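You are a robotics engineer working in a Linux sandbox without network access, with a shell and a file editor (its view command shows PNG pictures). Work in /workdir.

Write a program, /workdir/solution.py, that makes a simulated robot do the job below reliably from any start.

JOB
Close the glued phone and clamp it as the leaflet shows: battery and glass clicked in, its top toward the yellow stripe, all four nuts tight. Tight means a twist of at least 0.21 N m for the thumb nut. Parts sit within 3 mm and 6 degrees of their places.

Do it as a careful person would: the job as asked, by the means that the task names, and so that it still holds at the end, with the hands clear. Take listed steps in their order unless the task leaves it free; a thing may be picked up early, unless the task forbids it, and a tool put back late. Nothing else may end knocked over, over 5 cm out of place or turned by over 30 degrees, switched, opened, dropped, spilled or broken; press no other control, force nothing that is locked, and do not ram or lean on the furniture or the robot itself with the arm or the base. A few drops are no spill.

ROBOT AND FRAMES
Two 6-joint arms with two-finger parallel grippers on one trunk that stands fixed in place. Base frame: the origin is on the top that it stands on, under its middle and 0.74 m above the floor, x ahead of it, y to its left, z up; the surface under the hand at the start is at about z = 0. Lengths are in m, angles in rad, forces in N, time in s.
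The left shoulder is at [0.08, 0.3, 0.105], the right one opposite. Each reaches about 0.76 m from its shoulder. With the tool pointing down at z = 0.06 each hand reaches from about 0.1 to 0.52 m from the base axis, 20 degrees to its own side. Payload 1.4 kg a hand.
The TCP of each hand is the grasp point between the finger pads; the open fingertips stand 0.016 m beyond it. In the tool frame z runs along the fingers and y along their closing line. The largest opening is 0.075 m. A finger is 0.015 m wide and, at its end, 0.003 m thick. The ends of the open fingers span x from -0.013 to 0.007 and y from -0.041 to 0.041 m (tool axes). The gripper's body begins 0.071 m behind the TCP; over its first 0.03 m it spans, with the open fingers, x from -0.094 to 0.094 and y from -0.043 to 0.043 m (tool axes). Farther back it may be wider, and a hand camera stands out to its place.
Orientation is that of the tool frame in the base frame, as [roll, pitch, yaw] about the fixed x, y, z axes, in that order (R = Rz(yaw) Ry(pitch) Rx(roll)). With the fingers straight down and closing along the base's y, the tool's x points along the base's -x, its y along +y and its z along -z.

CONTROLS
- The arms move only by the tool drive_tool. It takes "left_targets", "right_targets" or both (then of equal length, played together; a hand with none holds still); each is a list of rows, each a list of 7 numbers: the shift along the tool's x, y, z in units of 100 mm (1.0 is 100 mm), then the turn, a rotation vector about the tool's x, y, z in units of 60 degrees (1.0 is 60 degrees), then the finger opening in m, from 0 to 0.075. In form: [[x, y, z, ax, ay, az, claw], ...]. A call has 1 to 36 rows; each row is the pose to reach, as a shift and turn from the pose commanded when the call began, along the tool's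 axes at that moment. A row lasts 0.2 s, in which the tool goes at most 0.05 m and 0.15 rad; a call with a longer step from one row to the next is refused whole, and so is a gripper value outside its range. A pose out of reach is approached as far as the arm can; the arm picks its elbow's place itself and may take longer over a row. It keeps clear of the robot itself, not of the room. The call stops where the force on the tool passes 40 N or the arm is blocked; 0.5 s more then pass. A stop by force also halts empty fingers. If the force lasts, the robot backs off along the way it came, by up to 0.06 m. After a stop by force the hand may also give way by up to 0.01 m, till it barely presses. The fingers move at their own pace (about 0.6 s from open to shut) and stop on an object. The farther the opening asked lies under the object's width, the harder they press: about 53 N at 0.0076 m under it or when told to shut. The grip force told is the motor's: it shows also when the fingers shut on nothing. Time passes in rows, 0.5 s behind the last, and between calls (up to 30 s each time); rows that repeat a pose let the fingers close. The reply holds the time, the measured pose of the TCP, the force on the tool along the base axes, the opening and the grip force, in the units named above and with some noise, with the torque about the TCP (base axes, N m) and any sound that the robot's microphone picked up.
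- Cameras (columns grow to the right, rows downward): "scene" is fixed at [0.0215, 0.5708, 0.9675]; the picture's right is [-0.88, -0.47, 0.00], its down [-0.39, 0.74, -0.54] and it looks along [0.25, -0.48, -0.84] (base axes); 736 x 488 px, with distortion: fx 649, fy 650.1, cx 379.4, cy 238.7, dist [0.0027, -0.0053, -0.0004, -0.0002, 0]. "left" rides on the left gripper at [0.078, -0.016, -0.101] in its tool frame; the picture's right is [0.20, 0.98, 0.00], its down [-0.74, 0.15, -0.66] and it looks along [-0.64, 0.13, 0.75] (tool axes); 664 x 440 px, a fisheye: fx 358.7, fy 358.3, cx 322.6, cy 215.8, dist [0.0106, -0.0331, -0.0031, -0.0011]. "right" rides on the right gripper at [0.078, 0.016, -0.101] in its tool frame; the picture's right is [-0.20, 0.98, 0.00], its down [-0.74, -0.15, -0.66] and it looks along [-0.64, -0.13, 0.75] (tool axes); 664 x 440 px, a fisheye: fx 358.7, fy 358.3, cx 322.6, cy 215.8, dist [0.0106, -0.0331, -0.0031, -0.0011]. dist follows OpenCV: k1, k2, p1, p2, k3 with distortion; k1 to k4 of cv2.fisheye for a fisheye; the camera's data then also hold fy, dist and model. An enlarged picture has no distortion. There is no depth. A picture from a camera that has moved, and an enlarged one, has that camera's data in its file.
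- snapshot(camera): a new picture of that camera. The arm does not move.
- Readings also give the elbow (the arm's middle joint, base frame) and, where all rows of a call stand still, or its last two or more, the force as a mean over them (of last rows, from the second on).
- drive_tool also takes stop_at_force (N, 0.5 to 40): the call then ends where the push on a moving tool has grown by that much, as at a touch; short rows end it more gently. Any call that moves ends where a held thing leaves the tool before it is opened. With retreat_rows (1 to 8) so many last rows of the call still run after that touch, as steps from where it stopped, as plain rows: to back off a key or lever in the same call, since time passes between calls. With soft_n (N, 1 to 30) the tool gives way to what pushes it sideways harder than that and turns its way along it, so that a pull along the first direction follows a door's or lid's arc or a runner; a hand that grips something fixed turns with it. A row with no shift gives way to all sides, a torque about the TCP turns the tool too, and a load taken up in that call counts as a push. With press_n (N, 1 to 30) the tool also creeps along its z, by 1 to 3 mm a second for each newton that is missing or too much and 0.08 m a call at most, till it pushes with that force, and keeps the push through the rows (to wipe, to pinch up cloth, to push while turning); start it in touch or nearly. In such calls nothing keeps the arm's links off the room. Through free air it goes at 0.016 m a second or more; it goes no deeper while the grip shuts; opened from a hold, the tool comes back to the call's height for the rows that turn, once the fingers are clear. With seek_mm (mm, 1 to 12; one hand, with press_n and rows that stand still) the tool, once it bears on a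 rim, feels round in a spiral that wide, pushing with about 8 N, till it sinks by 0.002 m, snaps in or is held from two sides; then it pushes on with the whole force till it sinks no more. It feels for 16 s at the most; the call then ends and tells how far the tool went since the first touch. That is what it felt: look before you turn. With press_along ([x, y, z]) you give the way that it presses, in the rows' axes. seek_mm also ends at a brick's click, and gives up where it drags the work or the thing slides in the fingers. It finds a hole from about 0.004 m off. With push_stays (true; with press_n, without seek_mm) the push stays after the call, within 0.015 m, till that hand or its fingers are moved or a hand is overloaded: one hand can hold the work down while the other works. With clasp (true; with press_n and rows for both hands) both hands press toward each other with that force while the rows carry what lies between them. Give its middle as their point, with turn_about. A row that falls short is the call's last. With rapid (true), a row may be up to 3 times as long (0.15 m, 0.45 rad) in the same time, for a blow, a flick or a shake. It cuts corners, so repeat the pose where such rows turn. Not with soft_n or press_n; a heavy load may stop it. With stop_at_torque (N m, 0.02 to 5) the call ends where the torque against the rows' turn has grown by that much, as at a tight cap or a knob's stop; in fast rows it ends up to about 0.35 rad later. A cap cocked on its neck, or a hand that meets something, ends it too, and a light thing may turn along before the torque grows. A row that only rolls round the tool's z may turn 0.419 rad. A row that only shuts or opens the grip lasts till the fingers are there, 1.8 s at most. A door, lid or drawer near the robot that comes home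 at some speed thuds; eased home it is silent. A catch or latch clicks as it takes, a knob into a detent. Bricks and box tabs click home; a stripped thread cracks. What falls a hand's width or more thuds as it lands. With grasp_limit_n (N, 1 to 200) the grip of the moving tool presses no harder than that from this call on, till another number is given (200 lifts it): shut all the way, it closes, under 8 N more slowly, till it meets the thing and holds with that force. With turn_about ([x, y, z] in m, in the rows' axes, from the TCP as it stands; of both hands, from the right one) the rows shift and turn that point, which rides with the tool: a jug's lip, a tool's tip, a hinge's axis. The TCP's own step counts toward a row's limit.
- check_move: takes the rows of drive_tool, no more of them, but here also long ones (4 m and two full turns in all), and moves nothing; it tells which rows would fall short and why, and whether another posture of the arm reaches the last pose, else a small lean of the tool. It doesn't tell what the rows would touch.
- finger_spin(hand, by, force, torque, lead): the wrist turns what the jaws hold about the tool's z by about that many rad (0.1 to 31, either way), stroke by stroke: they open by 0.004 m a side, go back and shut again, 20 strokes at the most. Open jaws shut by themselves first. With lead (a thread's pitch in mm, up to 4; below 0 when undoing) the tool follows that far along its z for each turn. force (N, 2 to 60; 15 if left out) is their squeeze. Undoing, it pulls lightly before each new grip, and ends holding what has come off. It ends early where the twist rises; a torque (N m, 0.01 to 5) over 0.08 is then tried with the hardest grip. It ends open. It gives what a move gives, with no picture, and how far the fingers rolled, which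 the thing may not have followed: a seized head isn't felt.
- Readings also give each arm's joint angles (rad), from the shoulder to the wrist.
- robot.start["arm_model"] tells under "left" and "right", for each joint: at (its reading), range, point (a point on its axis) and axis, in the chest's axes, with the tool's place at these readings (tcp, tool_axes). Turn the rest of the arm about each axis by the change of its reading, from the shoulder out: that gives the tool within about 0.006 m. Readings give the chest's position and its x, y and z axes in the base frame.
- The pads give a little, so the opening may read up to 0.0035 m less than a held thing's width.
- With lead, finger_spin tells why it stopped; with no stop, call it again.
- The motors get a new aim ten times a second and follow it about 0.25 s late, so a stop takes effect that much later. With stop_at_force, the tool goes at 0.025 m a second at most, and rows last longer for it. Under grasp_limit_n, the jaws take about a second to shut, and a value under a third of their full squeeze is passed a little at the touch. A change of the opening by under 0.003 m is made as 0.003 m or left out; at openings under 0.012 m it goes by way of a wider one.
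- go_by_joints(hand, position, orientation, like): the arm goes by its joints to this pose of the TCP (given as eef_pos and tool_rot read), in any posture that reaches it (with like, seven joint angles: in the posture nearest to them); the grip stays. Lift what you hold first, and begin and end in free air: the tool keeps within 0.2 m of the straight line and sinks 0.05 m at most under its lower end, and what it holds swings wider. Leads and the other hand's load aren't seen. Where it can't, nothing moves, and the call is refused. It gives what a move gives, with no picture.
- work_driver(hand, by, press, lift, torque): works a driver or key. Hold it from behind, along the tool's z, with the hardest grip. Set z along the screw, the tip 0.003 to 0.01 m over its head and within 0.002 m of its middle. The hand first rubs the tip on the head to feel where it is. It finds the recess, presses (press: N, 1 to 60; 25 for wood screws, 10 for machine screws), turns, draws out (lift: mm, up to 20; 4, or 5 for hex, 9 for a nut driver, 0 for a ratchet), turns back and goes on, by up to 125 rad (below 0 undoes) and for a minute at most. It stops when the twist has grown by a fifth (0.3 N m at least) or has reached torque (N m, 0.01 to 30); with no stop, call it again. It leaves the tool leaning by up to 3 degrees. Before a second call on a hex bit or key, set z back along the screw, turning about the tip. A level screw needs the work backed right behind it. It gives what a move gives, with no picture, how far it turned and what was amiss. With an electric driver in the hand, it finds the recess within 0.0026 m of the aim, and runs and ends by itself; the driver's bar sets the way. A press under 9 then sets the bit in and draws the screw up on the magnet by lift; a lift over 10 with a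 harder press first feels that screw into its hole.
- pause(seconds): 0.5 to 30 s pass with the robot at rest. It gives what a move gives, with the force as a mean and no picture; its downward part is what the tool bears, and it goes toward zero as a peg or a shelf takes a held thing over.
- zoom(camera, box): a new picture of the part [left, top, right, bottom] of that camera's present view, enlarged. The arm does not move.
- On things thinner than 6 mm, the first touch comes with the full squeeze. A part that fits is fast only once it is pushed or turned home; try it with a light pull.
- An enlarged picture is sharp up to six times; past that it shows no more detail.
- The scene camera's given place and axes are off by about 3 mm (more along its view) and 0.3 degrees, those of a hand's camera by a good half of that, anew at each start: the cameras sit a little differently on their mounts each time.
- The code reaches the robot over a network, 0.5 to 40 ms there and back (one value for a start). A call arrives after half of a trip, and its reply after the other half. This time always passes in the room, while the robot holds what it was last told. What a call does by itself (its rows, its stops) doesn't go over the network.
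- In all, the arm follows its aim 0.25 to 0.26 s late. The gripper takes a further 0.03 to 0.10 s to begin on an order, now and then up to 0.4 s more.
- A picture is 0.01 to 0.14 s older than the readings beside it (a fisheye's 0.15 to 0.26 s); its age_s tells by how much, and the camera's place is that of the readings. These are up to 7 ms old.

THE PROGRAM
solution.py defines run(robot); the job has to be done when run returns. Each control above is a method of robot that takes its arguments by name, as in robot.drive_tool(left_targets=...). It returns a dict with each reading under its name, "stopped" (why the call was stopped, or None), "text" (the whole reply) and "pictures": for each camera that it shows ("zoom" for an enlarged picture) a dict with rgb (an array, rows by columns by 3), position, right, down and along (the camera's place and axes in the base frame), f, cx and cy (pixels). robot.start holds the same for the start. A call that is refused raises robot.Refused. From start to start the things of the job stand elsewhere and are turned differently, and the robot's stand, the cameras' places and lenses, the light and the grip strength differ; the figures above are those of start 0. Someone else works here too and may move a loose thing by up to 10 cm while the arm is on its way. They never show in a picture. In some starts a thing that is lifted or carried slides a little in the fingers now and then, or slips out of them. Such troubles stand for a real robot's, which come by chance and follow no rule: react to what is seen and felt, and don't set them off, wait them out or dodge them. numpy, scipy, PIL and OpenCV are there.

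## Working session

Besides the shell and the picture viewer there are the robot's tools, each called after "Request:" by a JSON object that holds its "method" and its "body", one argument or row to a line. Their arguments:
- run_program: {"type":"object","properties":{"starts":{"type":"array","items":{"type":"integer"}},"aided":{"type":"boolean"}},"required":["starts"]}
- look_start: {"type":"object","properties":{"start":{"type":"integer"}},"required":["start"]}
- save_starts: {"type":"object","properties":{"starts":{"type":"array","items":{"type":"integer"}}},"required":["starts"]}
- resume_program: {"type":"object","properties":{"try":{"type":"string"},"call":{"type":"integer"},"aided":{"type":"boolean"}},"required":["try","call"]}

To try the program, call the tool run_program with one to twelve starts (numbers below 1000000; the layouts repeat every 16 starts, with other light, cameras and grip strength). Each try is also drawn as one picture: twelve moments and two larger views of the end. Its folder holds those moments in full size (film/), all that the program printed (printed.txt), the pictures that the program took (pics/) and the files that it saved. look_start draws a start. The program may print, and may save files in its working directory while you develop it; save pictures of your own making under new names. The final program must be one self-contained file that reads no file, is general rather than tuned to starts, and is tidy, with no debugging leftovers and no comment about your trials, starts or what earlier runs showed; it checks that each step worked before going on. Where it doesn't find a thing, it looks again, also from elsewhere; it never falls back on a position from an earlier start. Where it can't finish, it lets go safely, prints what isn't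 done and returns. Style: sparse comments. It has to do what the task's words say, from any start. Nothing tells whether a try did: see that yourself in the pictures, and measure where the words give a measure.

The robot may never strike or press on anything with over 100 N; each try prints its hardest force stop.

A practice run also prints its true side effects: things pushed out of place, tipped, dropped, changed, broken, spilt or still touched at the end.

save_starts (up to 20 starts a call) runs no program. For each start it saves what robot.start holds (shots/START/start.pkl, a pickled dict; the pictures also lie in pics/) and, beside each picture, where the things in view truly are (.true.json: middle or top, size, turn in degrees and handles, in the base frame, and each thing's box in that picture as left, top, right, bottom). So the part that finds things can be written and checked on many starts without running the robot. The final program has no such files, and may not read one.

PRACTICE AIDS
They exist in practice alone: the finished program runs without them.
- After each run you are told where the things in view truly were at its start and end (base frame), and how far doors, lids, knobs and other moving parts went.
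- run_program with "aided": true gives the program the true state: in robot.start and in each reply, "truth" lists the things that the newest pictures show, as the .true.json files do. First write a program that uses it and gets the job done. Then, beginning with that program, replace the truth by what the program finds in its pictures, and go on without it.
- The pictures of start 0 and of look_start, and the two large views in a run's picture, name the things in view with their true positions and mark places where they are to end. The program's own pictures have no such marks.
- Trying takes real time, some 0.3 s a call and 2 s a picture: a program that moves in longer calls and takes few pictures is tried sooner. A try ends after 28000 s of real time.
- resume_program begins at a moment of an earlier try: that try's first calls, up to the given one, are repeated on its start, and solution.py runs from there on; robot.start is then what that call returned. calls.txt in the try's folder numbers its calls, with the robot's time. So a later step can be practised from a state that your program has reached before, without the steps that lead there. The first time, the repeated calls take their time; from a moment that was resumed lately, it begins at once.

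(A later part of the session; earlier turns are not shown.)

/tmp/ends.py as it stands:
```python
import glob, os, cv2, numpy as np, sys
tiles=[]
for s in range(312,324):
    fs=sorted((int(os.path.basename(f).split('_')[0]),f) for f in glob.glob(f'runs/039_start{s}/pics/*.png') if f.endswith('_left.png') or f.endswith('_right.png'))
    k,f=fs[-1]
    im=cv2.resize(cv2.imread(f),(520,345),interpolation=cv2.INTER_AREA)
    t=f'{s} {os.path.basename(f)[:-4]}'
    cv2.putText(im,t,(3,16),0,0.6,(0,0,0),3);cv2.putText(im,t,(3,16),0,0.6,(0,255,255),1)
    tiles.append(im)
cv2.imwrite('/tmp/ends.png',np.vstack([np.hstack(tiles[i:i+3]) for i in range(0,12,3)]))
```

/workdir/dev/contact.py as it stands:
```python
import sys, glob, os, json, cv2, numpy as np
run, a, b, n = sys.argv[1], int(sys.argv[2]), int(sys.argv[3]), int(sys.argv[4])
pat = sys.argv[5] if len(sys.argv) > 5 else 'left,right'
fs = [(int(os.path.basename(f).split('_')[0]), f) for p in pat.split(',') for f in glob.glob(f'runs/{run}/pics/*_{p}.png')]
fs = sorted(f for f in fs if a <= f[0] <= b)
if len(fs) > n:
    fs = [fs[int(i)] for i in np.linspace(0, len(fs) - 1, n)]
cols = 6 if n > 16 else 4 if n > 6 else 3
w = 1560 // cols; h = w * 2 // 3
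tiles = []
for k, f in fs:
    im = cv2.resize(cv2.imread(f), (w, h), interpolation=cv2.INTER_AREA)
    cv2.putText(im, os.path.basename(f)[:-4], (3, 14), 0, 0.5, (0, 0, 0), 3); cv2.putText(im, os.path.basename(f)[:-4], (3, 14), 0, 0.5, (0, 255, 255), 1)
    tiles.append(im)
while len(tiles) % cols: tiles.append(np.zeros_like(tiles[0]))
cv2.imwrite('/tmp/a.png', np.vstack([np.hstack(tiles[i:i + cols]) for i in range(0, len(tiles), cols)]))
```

View /tmp/a314.png

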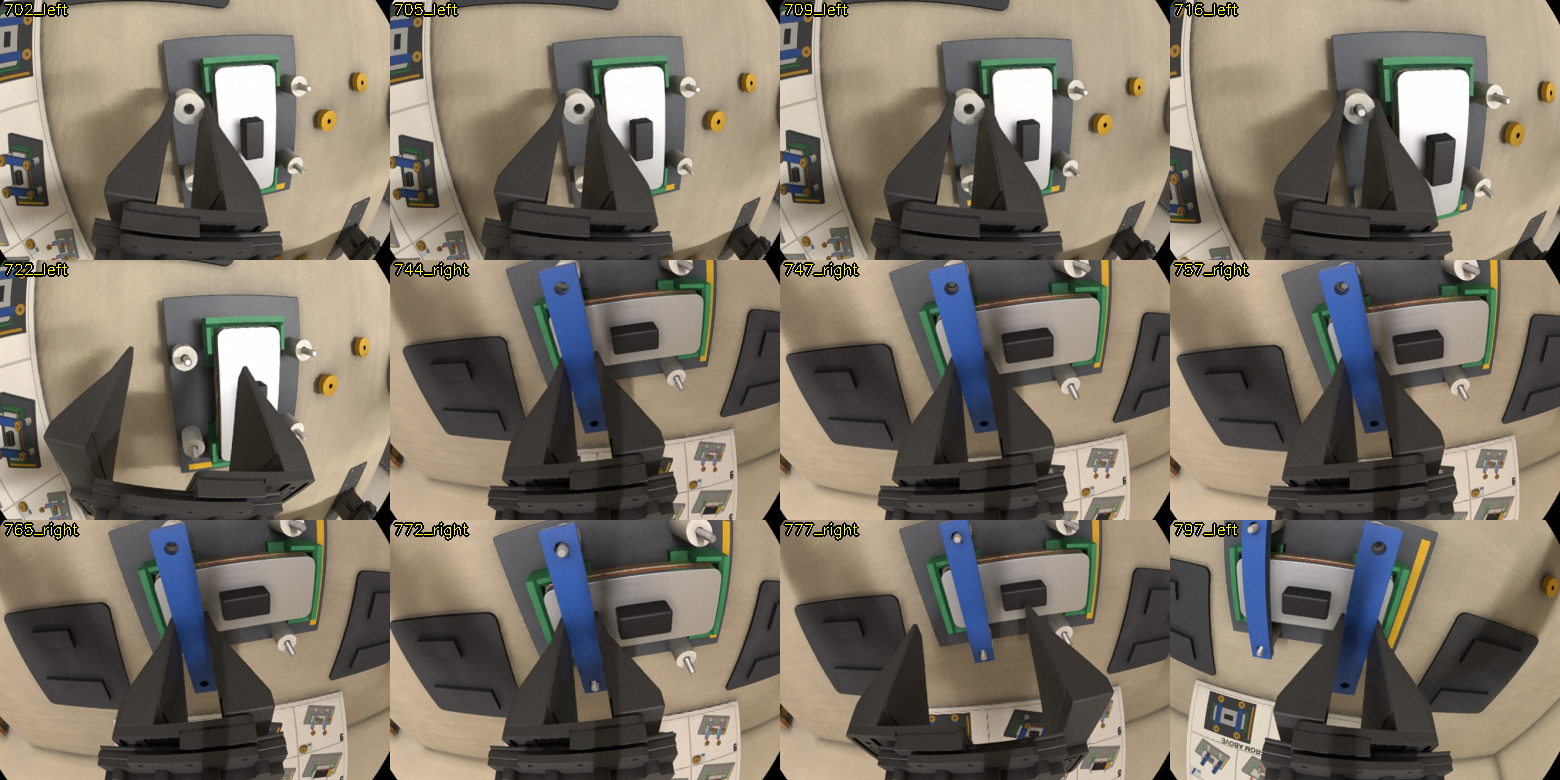

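View /tmp/a323.png

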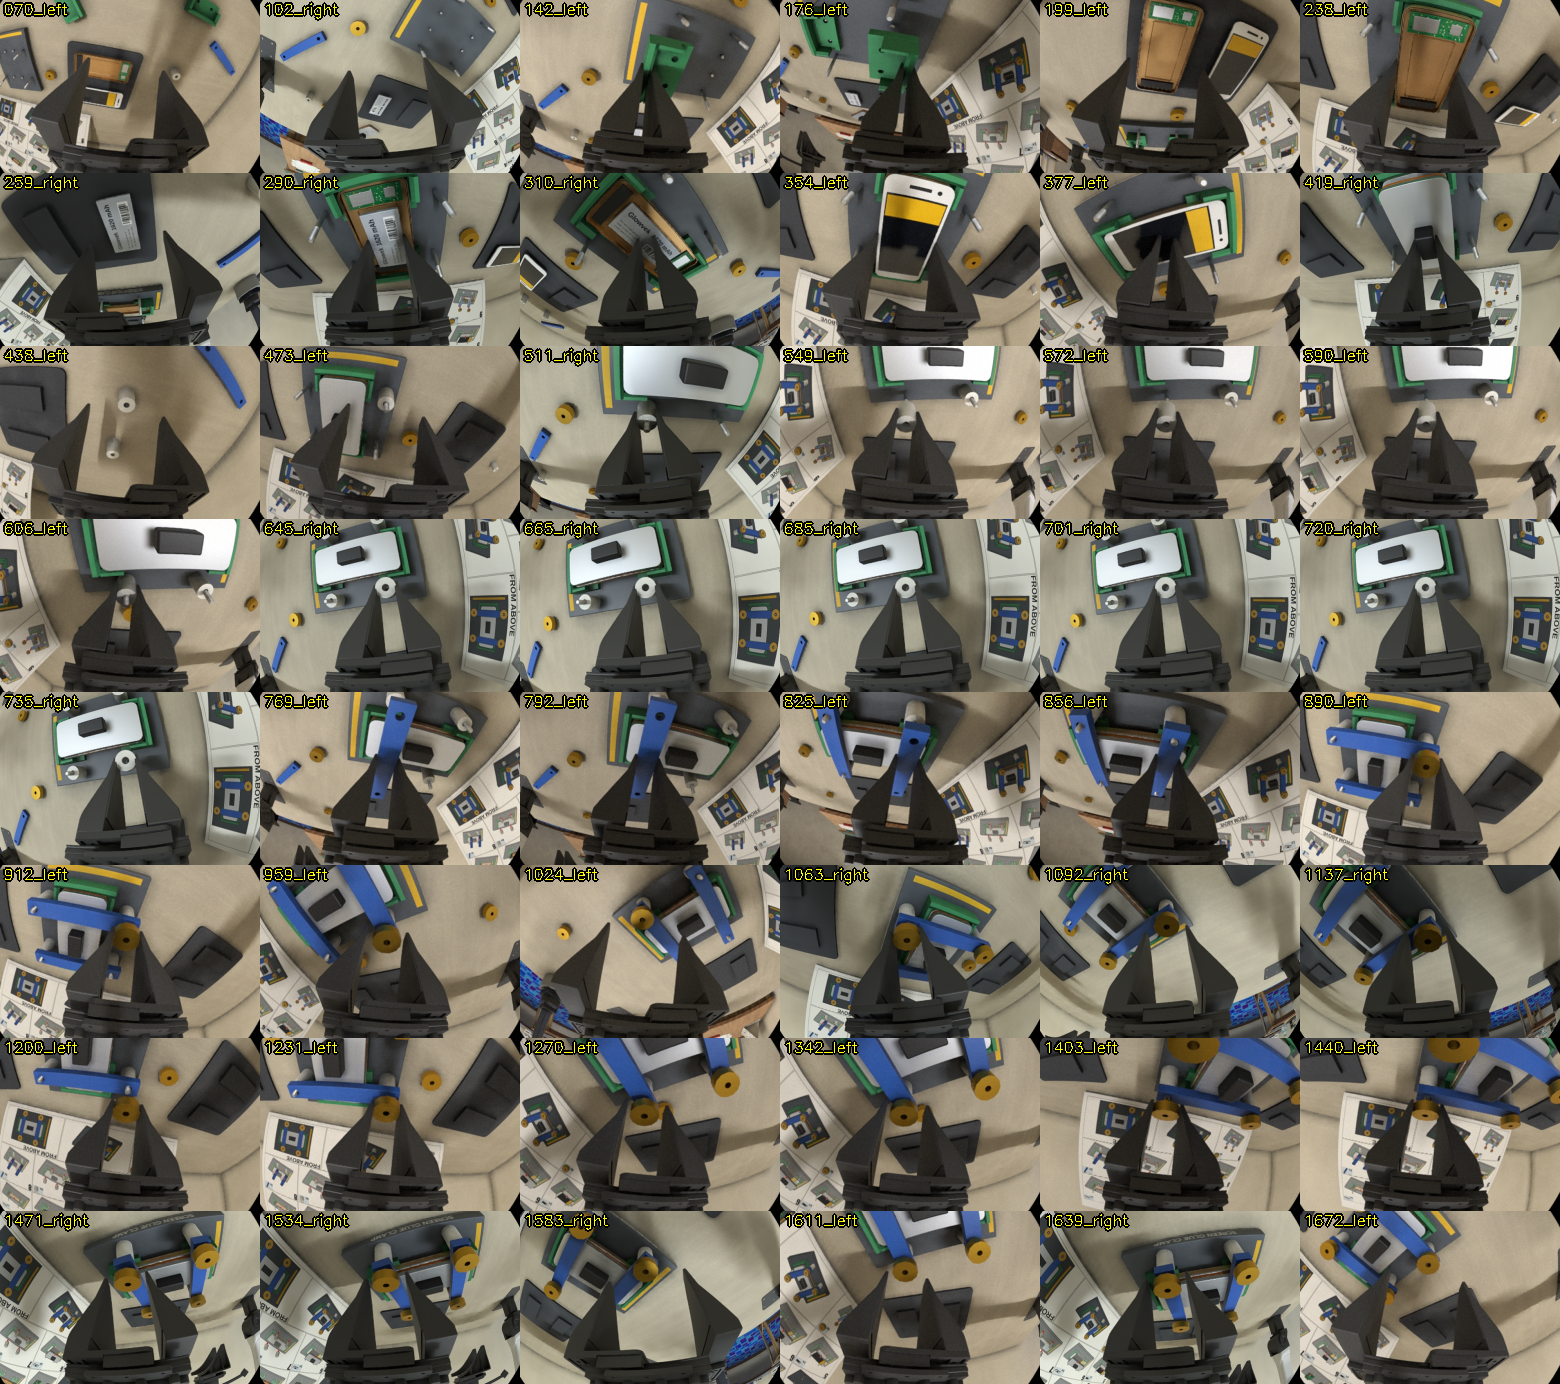

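View /tmp/a322.png

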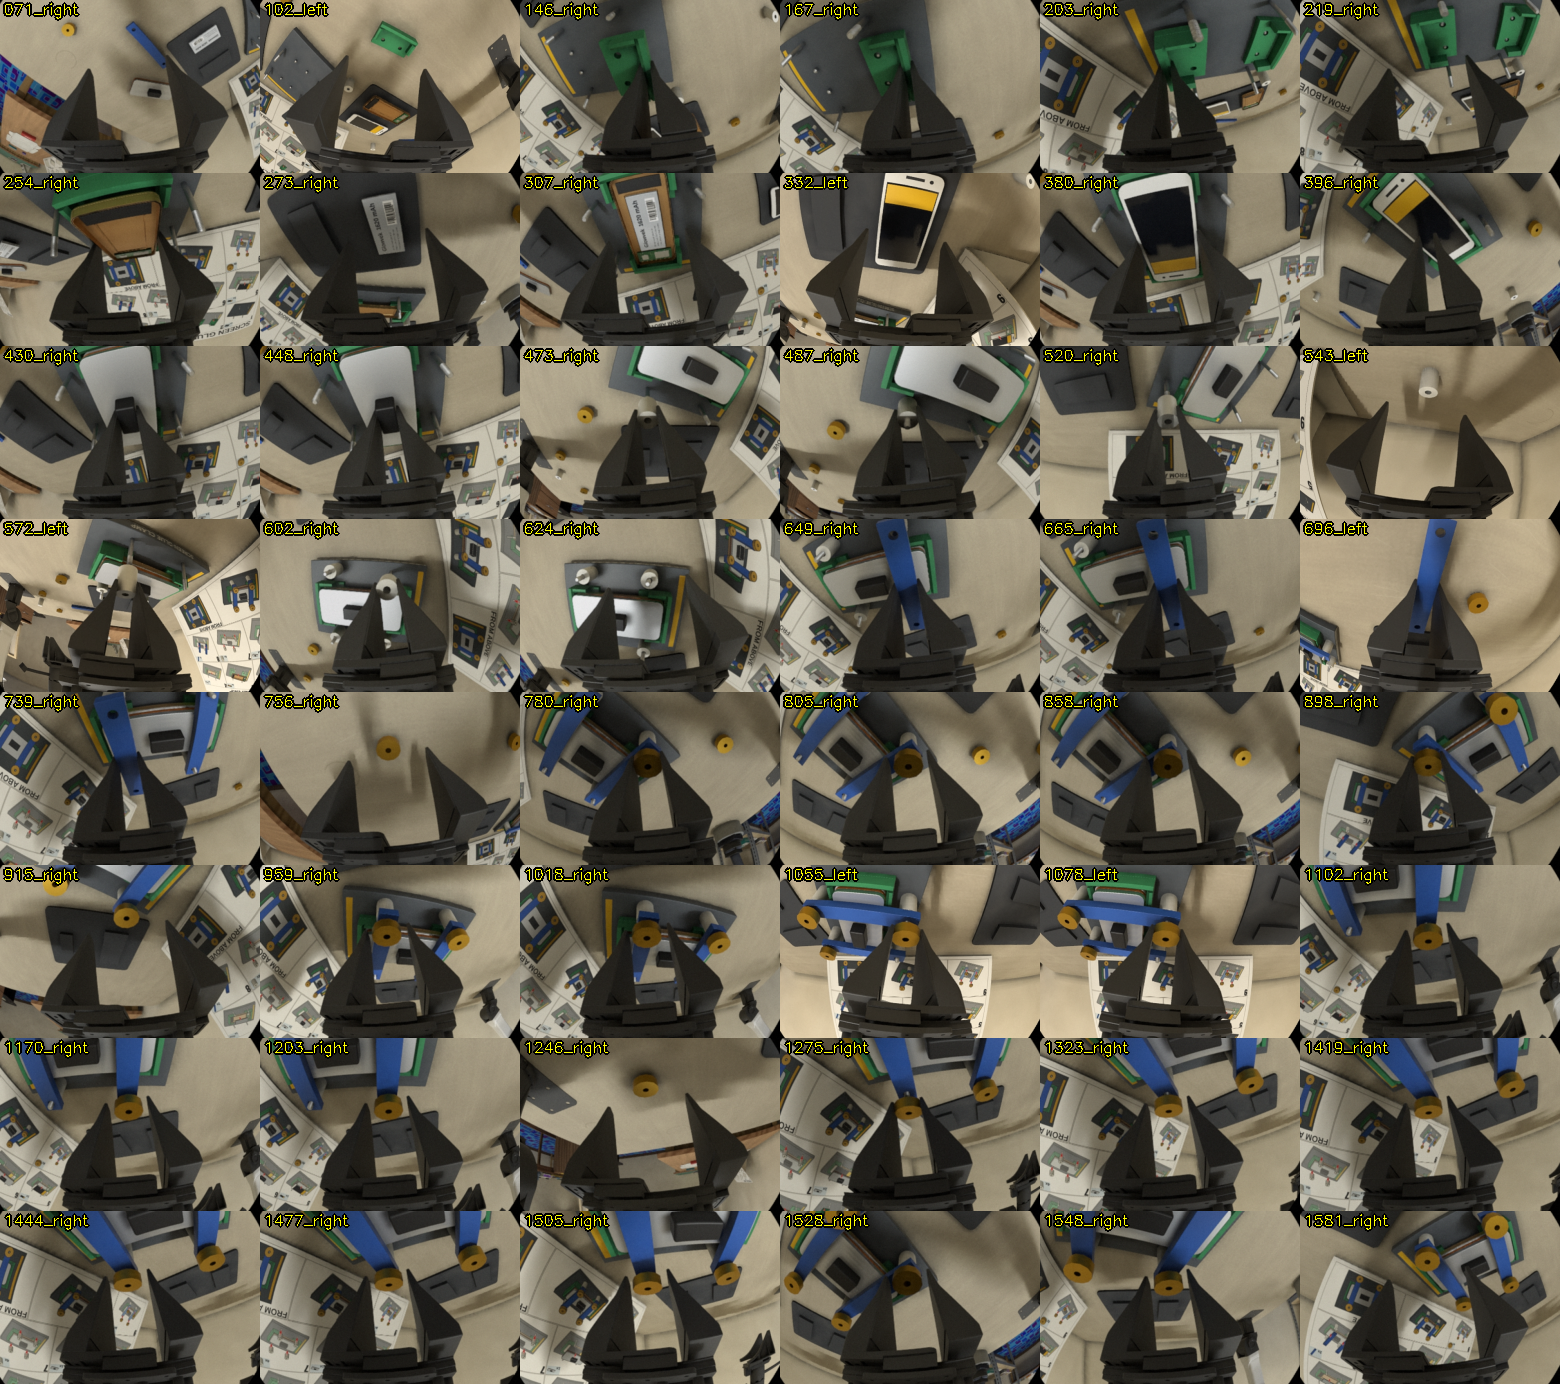

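Request:
{"method": "run_program", "body": {
  "starts": [302,306,324,325,326,327,328,329,330,331,332,333]
}}

```text
start 302: the program ran to its end; ended at 1615 s after 1344 calls; force stops 0; side effects: none; picture: runs/040_start302/film.png
truly, at the start (base frame, m): clamp base middle [0.372, 0.115, 0.03], turned 85.0 degrees; end cradle middle [0.236, 0.134, 0.011], turned -64.0 degrees; end cradle middle [0.3, -0.052, 0.011], turned -94.0 degrees; stop sleeve middle [0.479, 0.569, 0.014], turned -5.0 degrees; stop sleeve middle [0.398, 0.535, 0.014], turned 109.0 degrees; stop sleeve middle [0.191, -0.116, 0.014], turned -32.0 degrees; stop sleeve middle [0.245, 0.059, 0.014], turned 156.0 degrees; clamp bar middle [0.239, 0.299, 0.005], turned 0.0 degrees; clamp bar middle [0.485, -0.276, 0.005], turned -116.0 degrees; glued phone middle [0.37, 0.366, 0.016], turned -77.0 degrees; pressure pad middle [0.32, -0.196, 0.016], turned 162.0 degrees; thumb nut middle [0.497, 0.089, 0.008], turned -94.0 degrees; thumb nut middle [0.185, 0.451, 0.008], turned -62.0 degrees; thumb nut middle [0.122, -0.026, 0.008], turned -52.0 degrees; thumb nut middle [0.22, -0.318, 0.008], turned -36.0 degrees; slim battery pack middle [0.406, -0.105, 0.014], turned -90.0 degrees
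truly, at the end (base frame, m): clamp base middle [0.372, 0.115, 0.03], turned 85.0 degrees; end cradle middle [0.375, 0.166, 0.027], turned 86.0 degrees; end cradle middle [0.368, 0.064, 0.027], turned -95.0 degrees; stop sleeve middle [0.423, 0.068, 0.03], turned -71.0 degrees; stop sleeve middle [0.43, 0.153, 0.03], turned -178.0 degrees; stop sleeve middle [0.321, 0.161, 0.03], turned 55.0 degrees; stop sleeve middle [0.314, 0.078, 0.03], turned 47.0 degrees; clamp bar middle [0.369, 0.074, 0.049], turned -95.0 degrees; clamp bar middle [0.375, 0.156, 0.049], turned -95.0 degrees; glued phone middle [0.372, 0.116, 0.028], turned 85.0 degrees; pressure pad middle [0.371, 0.116, 0.047], turned -95.0 degrees; thumb nut middle [0.43, 0.152, 0.061], turned -116.0 degrees; thumb nut middle [0.32, 0.162, 0.061], turned -26.0 degrees; thumb nut middle [0.313, 0.078, 0.061], turned 32.0 degrees; thumb nut middle [0.423, 0.069, 0.061], turned 56.0 degrees; front glass middle [0.372, 0.116, 0.032], turned 85.0 degrees
The phone is closed and clamped.

start 306: the program ran to its end; ended at 1878 s after 1529 calls; force stops 0; side effects: none; picture: runs/040_start306/film.png
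truly, at the start (base frame, m): clamp base middle [0.438, -0.102, 0.03], turned 163.0 degrees; end cradle middle [0.234, 0.033, 0.011], turned -168.0 degrees; end cradle middle [0.154, -0.151, 0.011], turned -80.0 degrees; stop sleeve middle [0.374, 0.026, 0.014], turned 99.0 degrees; stop sleeve middle [0.61, 0.271, 0.014], turned -105.0 degrees; stop sleeve middle [0.127, -0.396, 0.014], turned -4.0 degrees; stop sleeve middle [0.162, -0.056, 0.014], turned 27.0 degrees; clamp bar middle [0.48, 0.381, 0.005], turned 37.0 degrees; clamp bar middle [0.32, -0.416, 0.005], turned -90.0 degrees; glued phone middle [0.39, 0.155, 0.016], turned -89.0 degrees; pressure pad middle [0.435, -0.486, 0.013], turned 34.0 degrees; thumb nut middle [0.279, -0.192, 0.008], turned -52.0 degrees; thumb nut middle [0.264, 0.212, 0.008], turned 122.0 degrees; thumb nut middle [0.174, -0.309, 0.008], turned -55.0 degrees; thumb nut middle [0.172, -0.507, 0.008], turned 18.0 degrees; slim battery pack middle [0.378, -0.303, 0.014], turned -89.0 degrees
truly, at the end (base frame, m): clamp base middle [0.438, -0.102, 0.03], turned 163.0 degrees; end cradle middle [0.389, -0.087, 0.027], turned 163.0 degrees; end cradle middle [0.486, -0.116, 0.027], turned -18.0 degrees; stop sleeve middle [0.461, -0.167, 0.03], turned 114.0 degrees; stop sleeve middle [0.413, -0.037, 0.03], turned 156.0 degrees; stop sleeve middle [0.494, -0.062, 0.03], turned -96.0 degrees; stop sleeve middle [0.382, -0.142, 0.03], turned -53.0 degrees; clamp bar middle [0.478, -0.115, 0.049], turned 163.0 degrees; clamp bar middle [0.397, -0.089, 0.049], turned -17.0 degrees; glued phone middle [0.437, -0.101, 0.028], turned 163.0 degrees; pressure pad middle [0.437, -0.101, 0.047], turned -17.0 degrees; thumb nut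 middle [0.462, -0.167, 0.061], turned -60.0 degrees; thumb nut middle [0.413, -0.037, 0.061], turned 40.0 degrees; thumb nut middle [0.494, -0.061, 0.061], turned -2.0 degrees; thumb nut middle [0.381, -0.142, 0.061], turned 111.0 degrees; front glass middle [0.437, -0.101, 0.032], turned 163.0 degrees
The phone is closed and clamped.

start 324: the program ran to its end; ended at 1668 s after 1373 calls; force stops 0; side effects: none; picture: runs/040_start324/film.png
truly, at the start (base frame, m): clamp base middle [0.406, -0.15, 0.03], turned -94.0 degrees; end cradle middle [0.203, -0.044, 0.011], turned 24.0 degrees; end cradle middle [0.232, -0.455, 0.011], turned 168.0 degrees; stop sleeve middle [0.219, -0.227, 0.014], turned 126.0 degrees; stop sleeve middle [0.24, 0.038, 0.014], turned -170.0 degrees; stop sleeve middle [0.227, -0.352, 0.014], turned -114.0 degrees; stop sleeve middle [0.551, -0.519, 0.014], turned 136.0 degrees; clamp bar middle [0.364, 0.292, 0.005], turned 54.0 degrees; clamp bar middle [0.094, -0.487, 0.005], turned -152.0 degrees; glued phone middle [0.412, 0.065, 0.016], turned -92.0 degrees; pressure pad middle [0.345, -0.495, 0.016], turned -69.0 degrees; thumb nut middle [0.264, -0.174, 0.008], turned 160.0 degrees; thumb nut middle [0.316, 0.008, 0.008], turned 1.0 degrees; thumb nut middle [0.429, -0.632, 0.008], turned -148.0 degrees; thumb nut middle [0.292, -0.252, 0.008], turned -99.0 degrees; slim battery pack middle [0.368, -0.373, 0.014], turned -88.0 degrees
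truly, at the end (base frame, m): clamp base middle [0.406, -0.15, 0.03], turned -94.0 degrees; end cradle middle [0.401, -0.201, 0.027], turned -94.0 degrees; end cradle middle [0.409, -0.099, 0.027], turned 86.0 degrees; stop sleeve middle [0.355, -0.104, 0.03], turned 46.0 degrees; stop sleeve middle [0.457, -0.195, 0.03], turned 98.0 degrees; stop sleeve middle [0.347, -0.188, 0.03], turned 137.0 degrees; stop sleeve middle [0.464, -0.112, 0.03], turned 119.0 degrees; clamp bar middle [0.409, -0.109, 0.049], turned 85.0 degrees; clamp bar middle [0.404, -0.192, 0.049], turned -95.0 degrees; glued phone middle [0.405, -0.151, 0.028], turned -95.0 degrees; pressure pad middle [0.406, -0.151, 0.047], turned -94.0 degrees; thumb nut middle [0.458, -0.196, 0.061], turned 116.0 degrees; thumb nut middle [0.348, -0.187, 0.061], turned -70.0 degrees; thumb nut middle [0.464, -0.112, 0.061], turned -85.0 degrees; thumb nut middle [0.354, -0.104, 0.061], turned 58.0 degrees; front glass middle [0.405, -0.151, 0.032], turned -95.0 degrees
The phone is closed and clamped.

start 325: the program ran to its end; ended at 1442 s after 1184 calls; force stops 1, the hardest at 40 N; side effects: none; picture: runs/040_start325/film.png
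truly, at the start (base frame, m): clamp base middle [0.326, -0.245, 0.03], turned -94.0 degrees; end cradle middle [0.123, 0.056, 0.011], turned -177.0 degrees; end cradle middle [0.165, -0.532, 0.011], turned 106.0 degrees; stop sleeve middle [0.301, 0.152, 0.014], turned -137.0 degrees; stop sleeve middle [0.223, 0.103, 0.014], turned -65.0 degrees; stop sleeve middle [0.21, -0.201, 0.014], turned 106.0 degrees; stop sleeve middle [0.261, -0.641, 0.014], turned -180.0 degrees; clamp bar middle [0.104, -0.128, 0.005], turned -141.0 degrees; clamp bar middle [0.513, -0.624, 0.005], turned 73.0 degrees; glued phone middle [0.302, 0.0, 0.016], turned -92.0 degrees; pressure pad middle [0.423, -0.546, 0.023], turned -76.0 degrees; thumb nut middle [0.454, -0.217, 0.008], turned -175.0 degrees; thumb nut middle [0.311, 0.229, 0.008], turned 79.0 degrees; thumb nut middle [0.2, -0.324, 0.008], turned 42.0 degrees; thumb nut middle [0.35, -0.717, 0.008], turned -9.0 degrees; slim battery pack middle [0.342, -0.481, 0.014], turned -82.0 degrees
truly, at the end (base frame, m): clamp base middle [0.326, -0.245, 0.03], turned -94.0 degrees; end cradle middle [0.33, -0.194, 0.027], turned 86.0 degrees; end cradle middle [0.322, -0.296, 0.027], turned -94.0 degrees; stop sleeve middle [0.384, -0.207, 0.03], turned -50.0 degrees; stop sleeve middle [0.378, -0.291, 0.03], turned -111.0 degrees; stop sleeve middle [0.274, -0.199, 0.03], turned 103.0 degrees; stop sleeve middle [0.268, -0.283, 0.03], turned 148.0 degrees; clamp bar middle [0.323, -0.286, 0.049], turned 86.0 degrees; clamp bar middle [0.329, -0.203, 0.049], turned 85.0 degrees; glued phone middle [0.326, -0.245, 0.028], turned -95.0 degrees; pressure pad middle [0.325, -0.245, 0.047], turned -95.0 degrees; thumb nut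 middle [0.268, -0.283, 0.061], turned 32.0 degrees; thumb nut middle [0.384, -0.207, 0.061], turned -1.0 degrees; thumb nut middle [0.275, -0.199, 0.061], turned 68.0 degrees; thumb nut middle [0.378, -0.291, 0.061], turned 34.0 degrees; front glass middle [0.326, -0.245, 0.032], turned -95.0 degrees
The phone is closed and clamped.

start 326: the program ran to its end; ended at 1548 s after 1293 calls; force stops 0; side effects: none; picture: runs/040_start326/film.png
truly, at the start (base frame, m): clamp base middle [0.376, 0.052, 0.03], turned -166.0 degrees; end cradle middle [0.14, -0.018, 0.011], turned -85.0 degrees; end cradle middle [0.26, -0.117, 0.011], turned -11.0 degrees; stop sleeve middle [0.159, 0.056, 0.014], turned -67.0 degrees; stop sleeve middle [0.295, 0.217, 0.014], turned 81.0 degrees; stop sleeve middle [0.181, -0.192, 0.014], turned 25.0 degrees; stop sleeve middle [0.487, -0.363, 0.014], turned 108.0 degrees; clamp bar middle [0.288, 0.458, 0.005], turned -131.0 degrees; clamp bar middle [0.356, -0.318, 0.005], turned -93.0 degrees; glued phone middle [0.413, 0.265, 0.016], turned -90.0 degrees; pressure pad middle [0.339, -0.319, 0.023], turned -135.0 degrees; thumb nut middle [0.439, 0.447, 0.008], turned 47.0 degrees; thumb nut middle [0.196, 0.226, 0.008], turned -89.0 degrees; thumb nut middle [0.532, -0.018, 0.008], turned -86.0 degrees; thumb nut middle [0.256, -0.246, 0.008], turned -135.0 degrees; slim battery pack middle [0.403, -0.17, 0.014], turned -93.0 degrees
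truly, at the end (base frame, m): clamp base middle [0.376, 0.052, 0.03], turned -167.0 degrees; end cradle middle [0.326, 0.04, 0.027], turned -166.0 degrees; end cradle middle [0.426, 0.064, 0.027], turned 13.0 degrees; stop sleeve middle [0.404, 0.115, 0.03], turned -45.0 degrees; stop sleeve middle [0.322, 0.095, 0.03], turned 4.0 degrees; stop sleeve middle [0.43, 0.008, 0.03], turned -165.0 degrees; stop sleeve middle [0.348, -0.011, 0.03], turned -164.0 degrees; clamp bar middle [0.335, 0.042, 0.049], turned 13.0 degrees; clamp bar middle [0.418, 0.061, 0.049], turned 13.0 degrees; glued phone middle [0.376, 0.051, 0.028], turned -167.0 degrees; pressure pad middle [0.378, 0.052, 0.047], turned -167.0 degrees; thumb nut middle [0.323, 0.095, 0.061], turned -44.0 degrees; thumb nut middle [0.404, 0.115, 0.061], turned -87.0 degrees; thumb nut middle [0.43, 0.008, 0.061], turned -93.0 degrees; thumb nut middle [0.348, -0.012, 0.061], turned -110.0 degrees; front glass middle [0.376, 0.051, 0.032], turned -167.0 degrees
The phone is closed and clamped.

start 327: the program ran to its end; ended at 1756 s after 1439 calls; force stops 0; side effects: none; picture: runs/040_start327/film.png
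truly, at the start (base frame, m): clamp base middle [0.429, -0.043, 0.03], turned 19.0 degrees; end cradle middle [0.194, -0.111, 0.011], turned 108.0 degrees; end cradle middle [0.25, -0.269, 0.011], turned -14.0 degrees; stop sleeve middle [0.258, -0.006, 0.014], turned -180.0 degrees; stop sleeve middle [0.149, 0.233, 0.014], turned 139.0 degrees; stop sleeve middle [0.178, -0.426, 0.014], turned 50.0 degrees; stop sleeve middle [0.182, -0.198, 0.014], turned 171.0 degrees; clamp bar middle [0.385, 0.402, 0.005], turned -168.0 degrees; clamp bar middle [0.432, -0.55, 0.005], turned -119.0 degrees; glued phone middle [0.413, 0.165, 0.016], turned -90.0 degrees; pressure pad middle [0.46, -0.241, 0.023], turned -75.0 degrees; thumb nut middle [0.559, 0.319, 0.008], turned -142.0 degrees; thumb nut middle [0.274, 0.234, 0.008], turned -67.0 degrees; thumb nut middle [0.162, -0.289, 0.008], turned 127.0 degrees; thumb nut middle [0.28, -0.387, 0.008], turned -97.0 degrees; slim battery pack middle [0.38, -0.305, 0.014], turned -91.0 degrees
truly, at the end (base frame, m): clamp base middle [0.429, -0.043, 0.03], turned 19.0 degrees; end cradle middle [0.381, -0.06, 0.027], turned -161.0 degrees; end cradle middle [0.477, -0.026, 0.027], turned 20.0 degrees; stop sleeve middle [0.371, -0.005, 0.03], turned -115.0 degrees; stop sleeve middle [0.45, 0.022, 0.03], turned -160.0 degrees; stop sleeve middle [0.487, -0.082, 0.03], turned -34.0 degrees; stop sleeve middle [0.408, -0.109, 0.03], turned 98.0 degrees; clamp bar middle [0.468, -0.028, 0.049], turned 19.0 degrees; clamp bar middle [0.389, -0.058, 0.049], turned -161.0 degrees; glued phone middle [0.429, -0.043, 0.028], turned 19.0 degrees; pressure pad middle [0.43, -0.043, 0.047], turned -161.0 degrees; thumb nut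 middle [0.451, 0.023, 0.061], turned 175.0 degrees; thumb nut middle [0.371, -0.005, 0.061], turned -162.0 degrees; thumb nut middle [0.487, -0.081, 0.061], turned 176.0 degrees; thumb nut middle [0.407, -0.109, 0.061], turned -22.0 degrees; front glass middle [0.429, -0.043, 0.032], turned 19.0 degrees
The phone is closed and clamped.

start 328: the program ran to its end; ended at 1438 s after 1220 calls; force stops 0; side effects: none; picture: runs/040_start328/film.png
truly, at the start (base frame, m): clamp base middle [0.205, -0.069, 0.03], turned -159.0 degrees; end cradle middle [0.231, 0.159, 0.011], turned 90.0 degrees; end cradle middle [0.198, -0.332, 0.011], turned -123.0 degrees; stop sleeve middle [0.275, 0.347, 0.014], turned 179.0 degrees; stop sleeve middle [0.231, 0.091, 0.014], turned -67.0 degrees; stop sleeve middle [0.323, -0.476, 0.014], turned -124.0 degrees; stop sleeve middle [0.205, -0.202, 0.014], turned -96.0 degrees; clamp bar middle [0.411, 0.372, 0.005], turned 28.0 degrees; clamp bar middle [0.213, -0.454, 0.005], turned 56.0 degrees; glued phone middle [0.415, 0.172, 0.016], turned -90.0 degrees; pressure pad middle [0.501, -0.02, 0.013], turned -90.0 degrees; thumb nut middle [0.354, 0.024, 0.008], turned 29.0 degrees; thumb nut middle [0.368, -0.094, 0.008], turned -24.0 degrees; thumb nut middle [0.428, -0.045, 0.008], turned 172.0 degrees; thumb nut middle [0.473, -0.502, 0.008], turned 125.0 degrees; slim battery pack middle [0.379, -0.307, 0.014], turned -93.0 degrees
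truly, at the end (base frame, m): clamp base middle [0.205, -0.069, 0.03], turned -159.0 degrees; end cradle middle [0.253, -0.051, 0.027], turned 21.0 degrees; end cradle middle [0.158, -0.088, 0.027], turned -160.0 degrees; stop sleeve middle [0.146, -0.032, 0.03], turned 110.0 degrees; stop sleeve middle [0.224, -0.003, 0.03], turned 134.0 degrees; stop sleeve middle [0.263, -0.106, 0.03], turned 155.0 degrees; stop sleeve middle [0.185, -0.136, 0.03], turned -162.0 degrees; clamp bar middle [0.245, -0.054, 0.049], turned -159.0 degrees; clamp bar middle [0.166, -0.085, 0.049], turned -160.0 degrees; glued phone middle [0.206, -0.07, 0.028], turned -159.0 degrees; pressure pad middle [0.205, -0.071, 0.047], turned 21.0 degrees; thumb nut middle [0.225, -0.003, 0.061], turned -82.0 degrees; thumb nut middle [0.186, -0.136, 0.061], turned -61.0 degrees; thumb nut middle [0.147, -0.033, 0.061], turned -38.0 degrees; thumb nut middle [0.264, -0.106, 0.061], turned 151.0 degrees; front glass middle [0.206, -0.07, 0.032], turned -159.0 degrees
The phone is closed and clamped.

start 329: the program ran to its end; ended at 1697 s after 1462 calls; force stops 0; side effects: none; picture: runs/040_start329/film.png
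truly, at the start (base frame, m): clamp base middle [0.418, -0.183, 0.03], turned 5.0 degrees; end cradle middle [0.151, 0.064, 0.011], turned -72.0 degrees; end cradle middle [0.228, -0.306, 0.011], turned -72.0 degrees; stop sleeve middle [0.281, 0.096, 0.014], turned 56.0 degrees; stop sleeve middle [0.224, 0.241, 0.014], turned -157.0 degrees; stop sleeve middle [0.172, -0.056, 0.014], turned 25.0 degrees; stop sleeve middle [0.25, -0.229, 0.014], turned -143.0 degrees; clamp bar middle [0.443, 0.239, 0.005], turned -130.0 degrees; clamp bar middle [0.379, -0.634, 0.005], turned -91.0 degrees; glued phone middle [0.379, 0.003, 0.016], turned -76.0 degrees; pressure pad middle [0.251, -0.431, 0.013], turned -34.0 degrees; thumb nut middle [0.242, -0.133, 0.008], turned 94.0 degrees; thumb nut middle [0.1, 0.13, 0.008], turned -18.0 degrees; thumb nut middle [0.096, -0.453, 0.008], turned 165.0 degrees; thumb nut middle [0.167, -0.529, 0.008], turned 105.0 degrees; slim battery pack middle [0.385, -0.43, 0.014], turned -98.0 degrees
truly, at the end (base frame, m): clamp base middle [0.418, -0.184, 0.03], turned 5.0 degrees; end cradle middle [0.367, -0.187, 0.027], turned -175.0 degrees; end cradle middle [0.469, -0.179, 0.027], turned 5.0 degrees; stop sleeve middle [0.455, -0.126, 0.03], turned 80.0 degrees; stop sleeve middle [0.463, -0.235, 0.03], turned 131.0 degrees; stop sleeve middle [0.38, -0.242, 0.03], turned 29.0 degrees; stop sleeve middle [0.371, -0.132, 0.03], turned -79.0 degrees; clamp bar middle [0.459, -0.179, 0.049], turned -175.0 degrees; clamp bar middle [0.376, -0.187, 0.049], turned 4.0 degrees; glued phone middle [0.418, -0.183, 0.028], turned 5.0 degrees; pressure pad middle [0.419, -0.183, 0.047], turned 5.0 degrees; thumb nut middle [0.371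, -0.132, 0.061], turned 78.0 degrees; thumb nut middle [0.455, -0.125, 0.061], turned -25.0 degrees; thumb nut middle [0.464, -0.235, 0.061], turned -82.0 degrees; thumb nut middle [0.38, -0.242, 0.061], turned 73.0 degrees; front glass middle [0.418, -0.183, 0.032], turned 4.0 degrees
The phone is closed and clamped.

start 330: the program ran to its end; ended at 1706 s after 1414 calls; force stops 0; side effects: none; picture: runs/040_start330/film.png
truly, at the start (base frame, m): clamp base middle [0.358, 0.023, 0.03], turned -86.0 degrees; end cradle middle [0.25, 0.166, 0.011], turned 98.0 degrees; end cradle middle [0.515, 0.003, 0.011], turned 117.0 degrees; stop sleeve middle [0.13, 0.24, 0.014], turned 1.0 degrees; stop sleeve middle [0.464, 0.098, 0.014], turned 176.0 degrees; stop sleeve middle [0.242, 0.081, 0.014], turned -3.0 degrees; stop sleeve middle [0.221, -0.236, 0.014], turned -89.0 degrees; clamp bar middle [0.427, 0.502, 0.005], turned 80.0 degrees; clamp bar middle [0.354, -0.447, 0.005], turned 39.0 degrees; glued phone middle [0.392, 0.267, 0.016], turned -87.0 degrees; pressure pad middle [0.291, -0.395, 0.02], turned -91.0 degrees; thumb nut middle [0.196, 0.317, 0.008], turned -133.0 degrees; thumb nut middle [0.262, 0.29, 0.008], turned -102.0 degrees; thumb nut middle [0.233, 0.023, 0.008], turned -12.0 degrees; thumb nut middle [0.167, -0.03, 0.008], turned -160.0 degrees; slim battery pack middle [0.393, -0.191, 0.014], turned -98.0 degrees
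truly, at the end (base frame, m): clamp base middle [0.357, 0.023, 0.03], turned -86.0 degrees; end cradle middle [0.354, 0.074, 0.027], turned 94.0 degrees; end cradle middle [0.361, -0.028, 0.027], turned -86.0 degrees; stop sleeve middle [0.416, -0.015, 0.03], turned 79.0 degrees; stop sleeve middle [0.299, 0.061, 0.03], turned 28.0 degrees; stop sleeve middle [0.41, 0.068, 0.03], turned 49.0 degrees; stop sleeve middle [0.305, -0.022, 0.03], turned -85.0 degrees; clamp bar middle [0.355, 0.066, 0.049], turned 94.0 degrees; clamp bar middle [0.36, -0.018, 0.049], turned 94.0 degrees; glued phone middle [0.357, 0.023, 0.028], turned -86.0 degrees; pressure pad middle [0.358, 0.025, 0.046], turned 94.0 degrees; thumb nut middle [0.409, 0.069, 0.061], turned 128.0 degrees; thumb nut middle [0.415, -0.015, 0.061], turned -168.0 degrees; thumb nut middle [0.306, -0.022, 0.061], turned -118.0 degrees; thumb nut middle [0.3, 0.061, 0.061], turned 49.0 degrees; front glass middle [0.357, 0.023, 0.032], turned -86.0 degrees
The phone is closed and clamped.

start 331: the program ran to its end; ended at 1574 s after 1313 calls; force stops 0; side effects: none; picture: runs/040_start331/film.png
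truly, at the start (base frame, m): clamp base middle [0.388, -0.176, 0.03], turned -56.0 degrees; end cradle middle [0.171, -0.098, 0.011], turned 112.0 degrees; end cradle middle [0.185, -0.541, 0.011], turned -90.0 degrees; stop sleeve middle [0.237, -0.034, 0.014], turned 164.0 degrees; stop sleeve middle [0.383, 0.262, 0.014], turned -64.0 degrees; stop sleeve middle [0.284, -0.498, 0.014], turned -101.0 degrees; stop sleeve middle [0.268, -0.343, 0.014], turned -89.0 degrees; clamp bar middle [0.281, 0.246, 0.005], turned 180.0 degrees; clamp bar middle [0.132, -0.413, 0.005], turned 167.0 degrees; glued phone middle [0.398, 0.043, 0.016], turned -88.0 degrees; pressure pad middle [0.49, -0.519, 0.02], turned -90.0 degrees; thumb nut middle [0.543, 0.192, 0.008], turned -56.0 degrees; thumb nut middle [0.211, 0.118, 0.008], turned -85.0 degrees; thumb nut middle [0.203, -0.36, 0.008], turned 136.0 degrees; slim battery pack middle [0.377, -0.432, 0.014], turned -84.0 degrees; front glass middle [0.494, 0.046, 0.014], turned -88.0 degrees
truly, at the end (base frame, m): clamp base middle [0.388, -0.176, 0.03], turned -56.0 degrees; end cradle middle [0.359, -0.134, 0.027], turned 124.0 degrees; end cradle middle [0.417, -0.218, 0.027], turned -55.0 degrees; stop sleeve middle [0.409, -0.112, 0.03], turned -178.0 degrees; stop sleeve middle [0.456, -0.179, 0.03], turned -59.0 degrees; stop sleeve middle [0.366, -0.242, 0.03], turned -111.0 degrees; stop sleeve middle [0.318, -0.173, 0.03], turned -97.0 degrees; clamp bar middle [0.411, -0.211, 0.049], turned -56.0 degrees; clamp bar middle [0.363, -0.142, 0.049], turned -55.0 degrees; glued phone middle [0.388, -0.177, 0.028], turned -55.0 degrees; pressure pad middle [0.387, -0.177, 0.047], turned -55.0 degrees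; thumb nut middle [0.457, -0.18, 0.061], turned 7.0 degrees; thumb nut middle [0.319, -0.173, 0.061], turned 79.0 degrees; thumb nut middle [0.409, -0.111, 0.061], turned -83.0 degrees; thumb nut middle [0.366, -0.242, 0.061], turned 45.0 degrees; front glass middle [0.388, -0.177, 0.032], turned -56.0 degrees
The phone is closed and clamped.

start 332: the program ran to its end; ended at 1398 s after 1148 calls; force stops 0; side effects: none; picture: runs/040_start332/film.png
truly, at the start (base frame, m): clamp base middle [0.317, -0.124, 0.03], turned 0.0 degrees; end cradle middle [0.47, -0.097, 0.011], turned -34.0 degrees; end cradle middle [0.477, -0.212, 0.011], turned -9.0 degrees; stop sleeve middle [0.263, -0.008, 0.014], turned -9.0 degrees; stop sleeve middle [0.182, 0.067, 0.014], turned -131.0 degrees; stop sleeve middle [0.226, -0.584, 0.014], turned 100.0 degrees; clamp bar middle [0.252, 0.115, 0.005], turned 174.0 degrees; clamp bar middle [0.341, -0.584, 0.005], turned 96.0 degrees; glued phone middle [0.363, 0.091, 0.016], turned -89.0 degrees; pressure pad middle [0.376, -0.484, 0.019], turned -82.0 degrees; thumb nut middle [0.081, -0.137, 0.008], turned 121.0 degrees; thumb nut middle [0.179, 0.218, 0.008], turned -131.0 degrees; thumb nut middle [0.319, -0.685, 0.008], turned 83.0 degrees; thumb nut middle [0.092, -0.513, 0.008], turned 44.0 degrees; slim battery pack middle [0.263, -0.354, 0.014], turned -102.0 degrees; front glass middle [0.459, 0.093, 0.014], turned -89.0 degrees
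truly, at the end (base frame, m): clamp base middle [0.317, -0.124, 0.03], turned 0.0 degrees; end cradle middle [0.369, -0.125, 0.027], turned 0.0 degrees; end cradle middle [0.266, -0.124, 0.027], turned 180.0 degrees; stop sleeve middle [0.36, -0.07, 0.03], turned 1.0 degrees; stop sleeve middle [0.275, -0.178, 0.03], turned -39.0 degrees; stop sleeve middle [0.359, -0.179, 0.03], turned 110.0 degrees; stop sleeve middle [0.275, -0.069, 0.03], turned 102.0 degrees; clamp bar middle [0.359, -0.125, 0.049], turned 179.0 degrees; clamp bar middle [0.276, -0.125, 0.049], turned 179.0 degrees; glued phone middle [0.318, -0.124, 0.028], turned 0.0 degrees; pressure pad middle [0.318, -0.125, 0.047], turned 0.0 degrees; thumb nut middle [0.276, -0.069, 0.061], turned 63.0 degrees; thumb nut middle [0.36, -0.069, 0.061], turned 125.0 degrees; thumb nut middle [0.359, -0.179, 0.061], turned -171.0 degrees; thumb nut middle [0.275, -0.179, 0.061], turned 10.0 degrees; front glass middle [0.318, -0.124, 0.032], turned 0.0 degrees
The phone is closed and clamped.

start 333: the program ran to its end; ended at 1430 s after 1195 calls; force stops 0; side effects: none; picture: runs/040_start333/film.png
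truly, at the start (base frame, m): clamp base middle [0.328, 0.017, 0.03], turned 19.0 degrees; end cradle middle [0.165, 0.409, 0.011], turned 81.0 degrees; end cradle middle [0.149, -0.315, 0.011], turned 170.0 degrees; stop sleeve middle [0.168, -0.086, 0.014], turned -51.0 degrees; stop sleeve middle [0.491, 0.015, 0.014], turned -7.0 degrees; stop sleeve middle [0.474, -0.043, 0.014], turned 40.0 degrees; stop sleeve middle [0.116, -0.113, 0.014], turned 161.0 degrees; clamp bar middle [0.434, 0.376, 0.005], turned -97.0 degrees; clamp bar middle [0.371, -0.441, 0.005], turned 85.0 degrees; glued phone middle [0.388, 0.25, 0.016], turned -99.0 degrees; pressure pad middle [0.474, -0.405, 0.013], turned -20.0 degrees; thumb nut middle [0.223, 0.276, 0.008], turned 0.0 degrees; thumb nut middle [0.312, 0.471, 0.008], turned 54.0 degrees; thumb nut middle [0.31, -0.341, 0.008], turned -149.0 degrees; thumb nut middle [0.233, -0.163, 0.008], turned -155.0 degrees; slim battery pack middle [0.377, -0.197, 0.014], turned -87.0 degrees
truly, at the end (base frame, m): clamp base middle [0.328, 0.017, 0.03], turned 19.0 degrees; end cradle middle [0.377, 0.034, 0.027], turned 19.0 degrees; end cradle middle [0.28, 0.001, 0.027], turned -161.0 degrees; stop sleeve middle [0.306, -0.048, 0.03], turned 57.0 degrees; stop sleeve middle [0.271, 0.057, 0.03], turned -93.0 degrees; stop sleeve middle [0.385, -0.021, 0.03], turned 43.0 degrees; stop sleeve middle [0.35, 0.083, 0.03], turned -137.0 degrees; clamp bar middle [0.368, 0.031, 0.049], turned -161.0 degrees; clamp bar middle [0.289, 0.004, 0.049], turned -161.0 degrees; glued phone middle [0.329, 0.018, 0.028], turned 19.0 degrees; pressure pad middle [0.33, 0.017, 0.046], turned 19.0 degrees; thumb nut middle [0.271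, 0.056, 0.061], turned -42.0 degrees; thumb nut middle [0.35, 0.083, 0.061], turned 27.0 degrees; thumb nut middle [0.306, -0.048, 0.061], turned -155.0 degrees; thumb nut middle [0.386, -0.021, 0.061], turned -161.0 degrees; front glass middle [0.329, 0.018, 0.032], turned 19.0 degrees
The phone is closed and clamped.
```

```bash
cd /workdir; cmp solution.py runs/040_start325/solution.py && cmp solution.py runs/039_start312/solution.py && echo same; for s in 302 306 $(seq 324 333); do awk -v s=$s 'BEGIN{printf "%s recover at:",s} {a[NR]=$4; k=NR-1; if($4=="pause"){ while(a[k]=="drive_tool") k--; if(a[k]!="check_move" && a[NR-1]=="drive_tool" || NR-k>3) printf " %d(%ds)",NR,$2}} END{print ""}' runs/040_start$s/calls.txt; done; awk 'NF>4' runs/040_start325/calls.txt | head -60; python3 dev/contact.py 040_start325 60 1250 48; sed -i 's/range(312,324)/[302,306]+list(range(324,334))/; s/039_/040_/' /tmp/ends.py; python3 /tmp/ends.py
```

```text
same
302 recover at:
306 recover at:
324 recover at:
325 recover at: 961(1139s)
326 recover at:
327 recover at:
328 recover at:
329 recover at:
330 recover at:
331 recover at:
332 recover at:
333 recover at:
```

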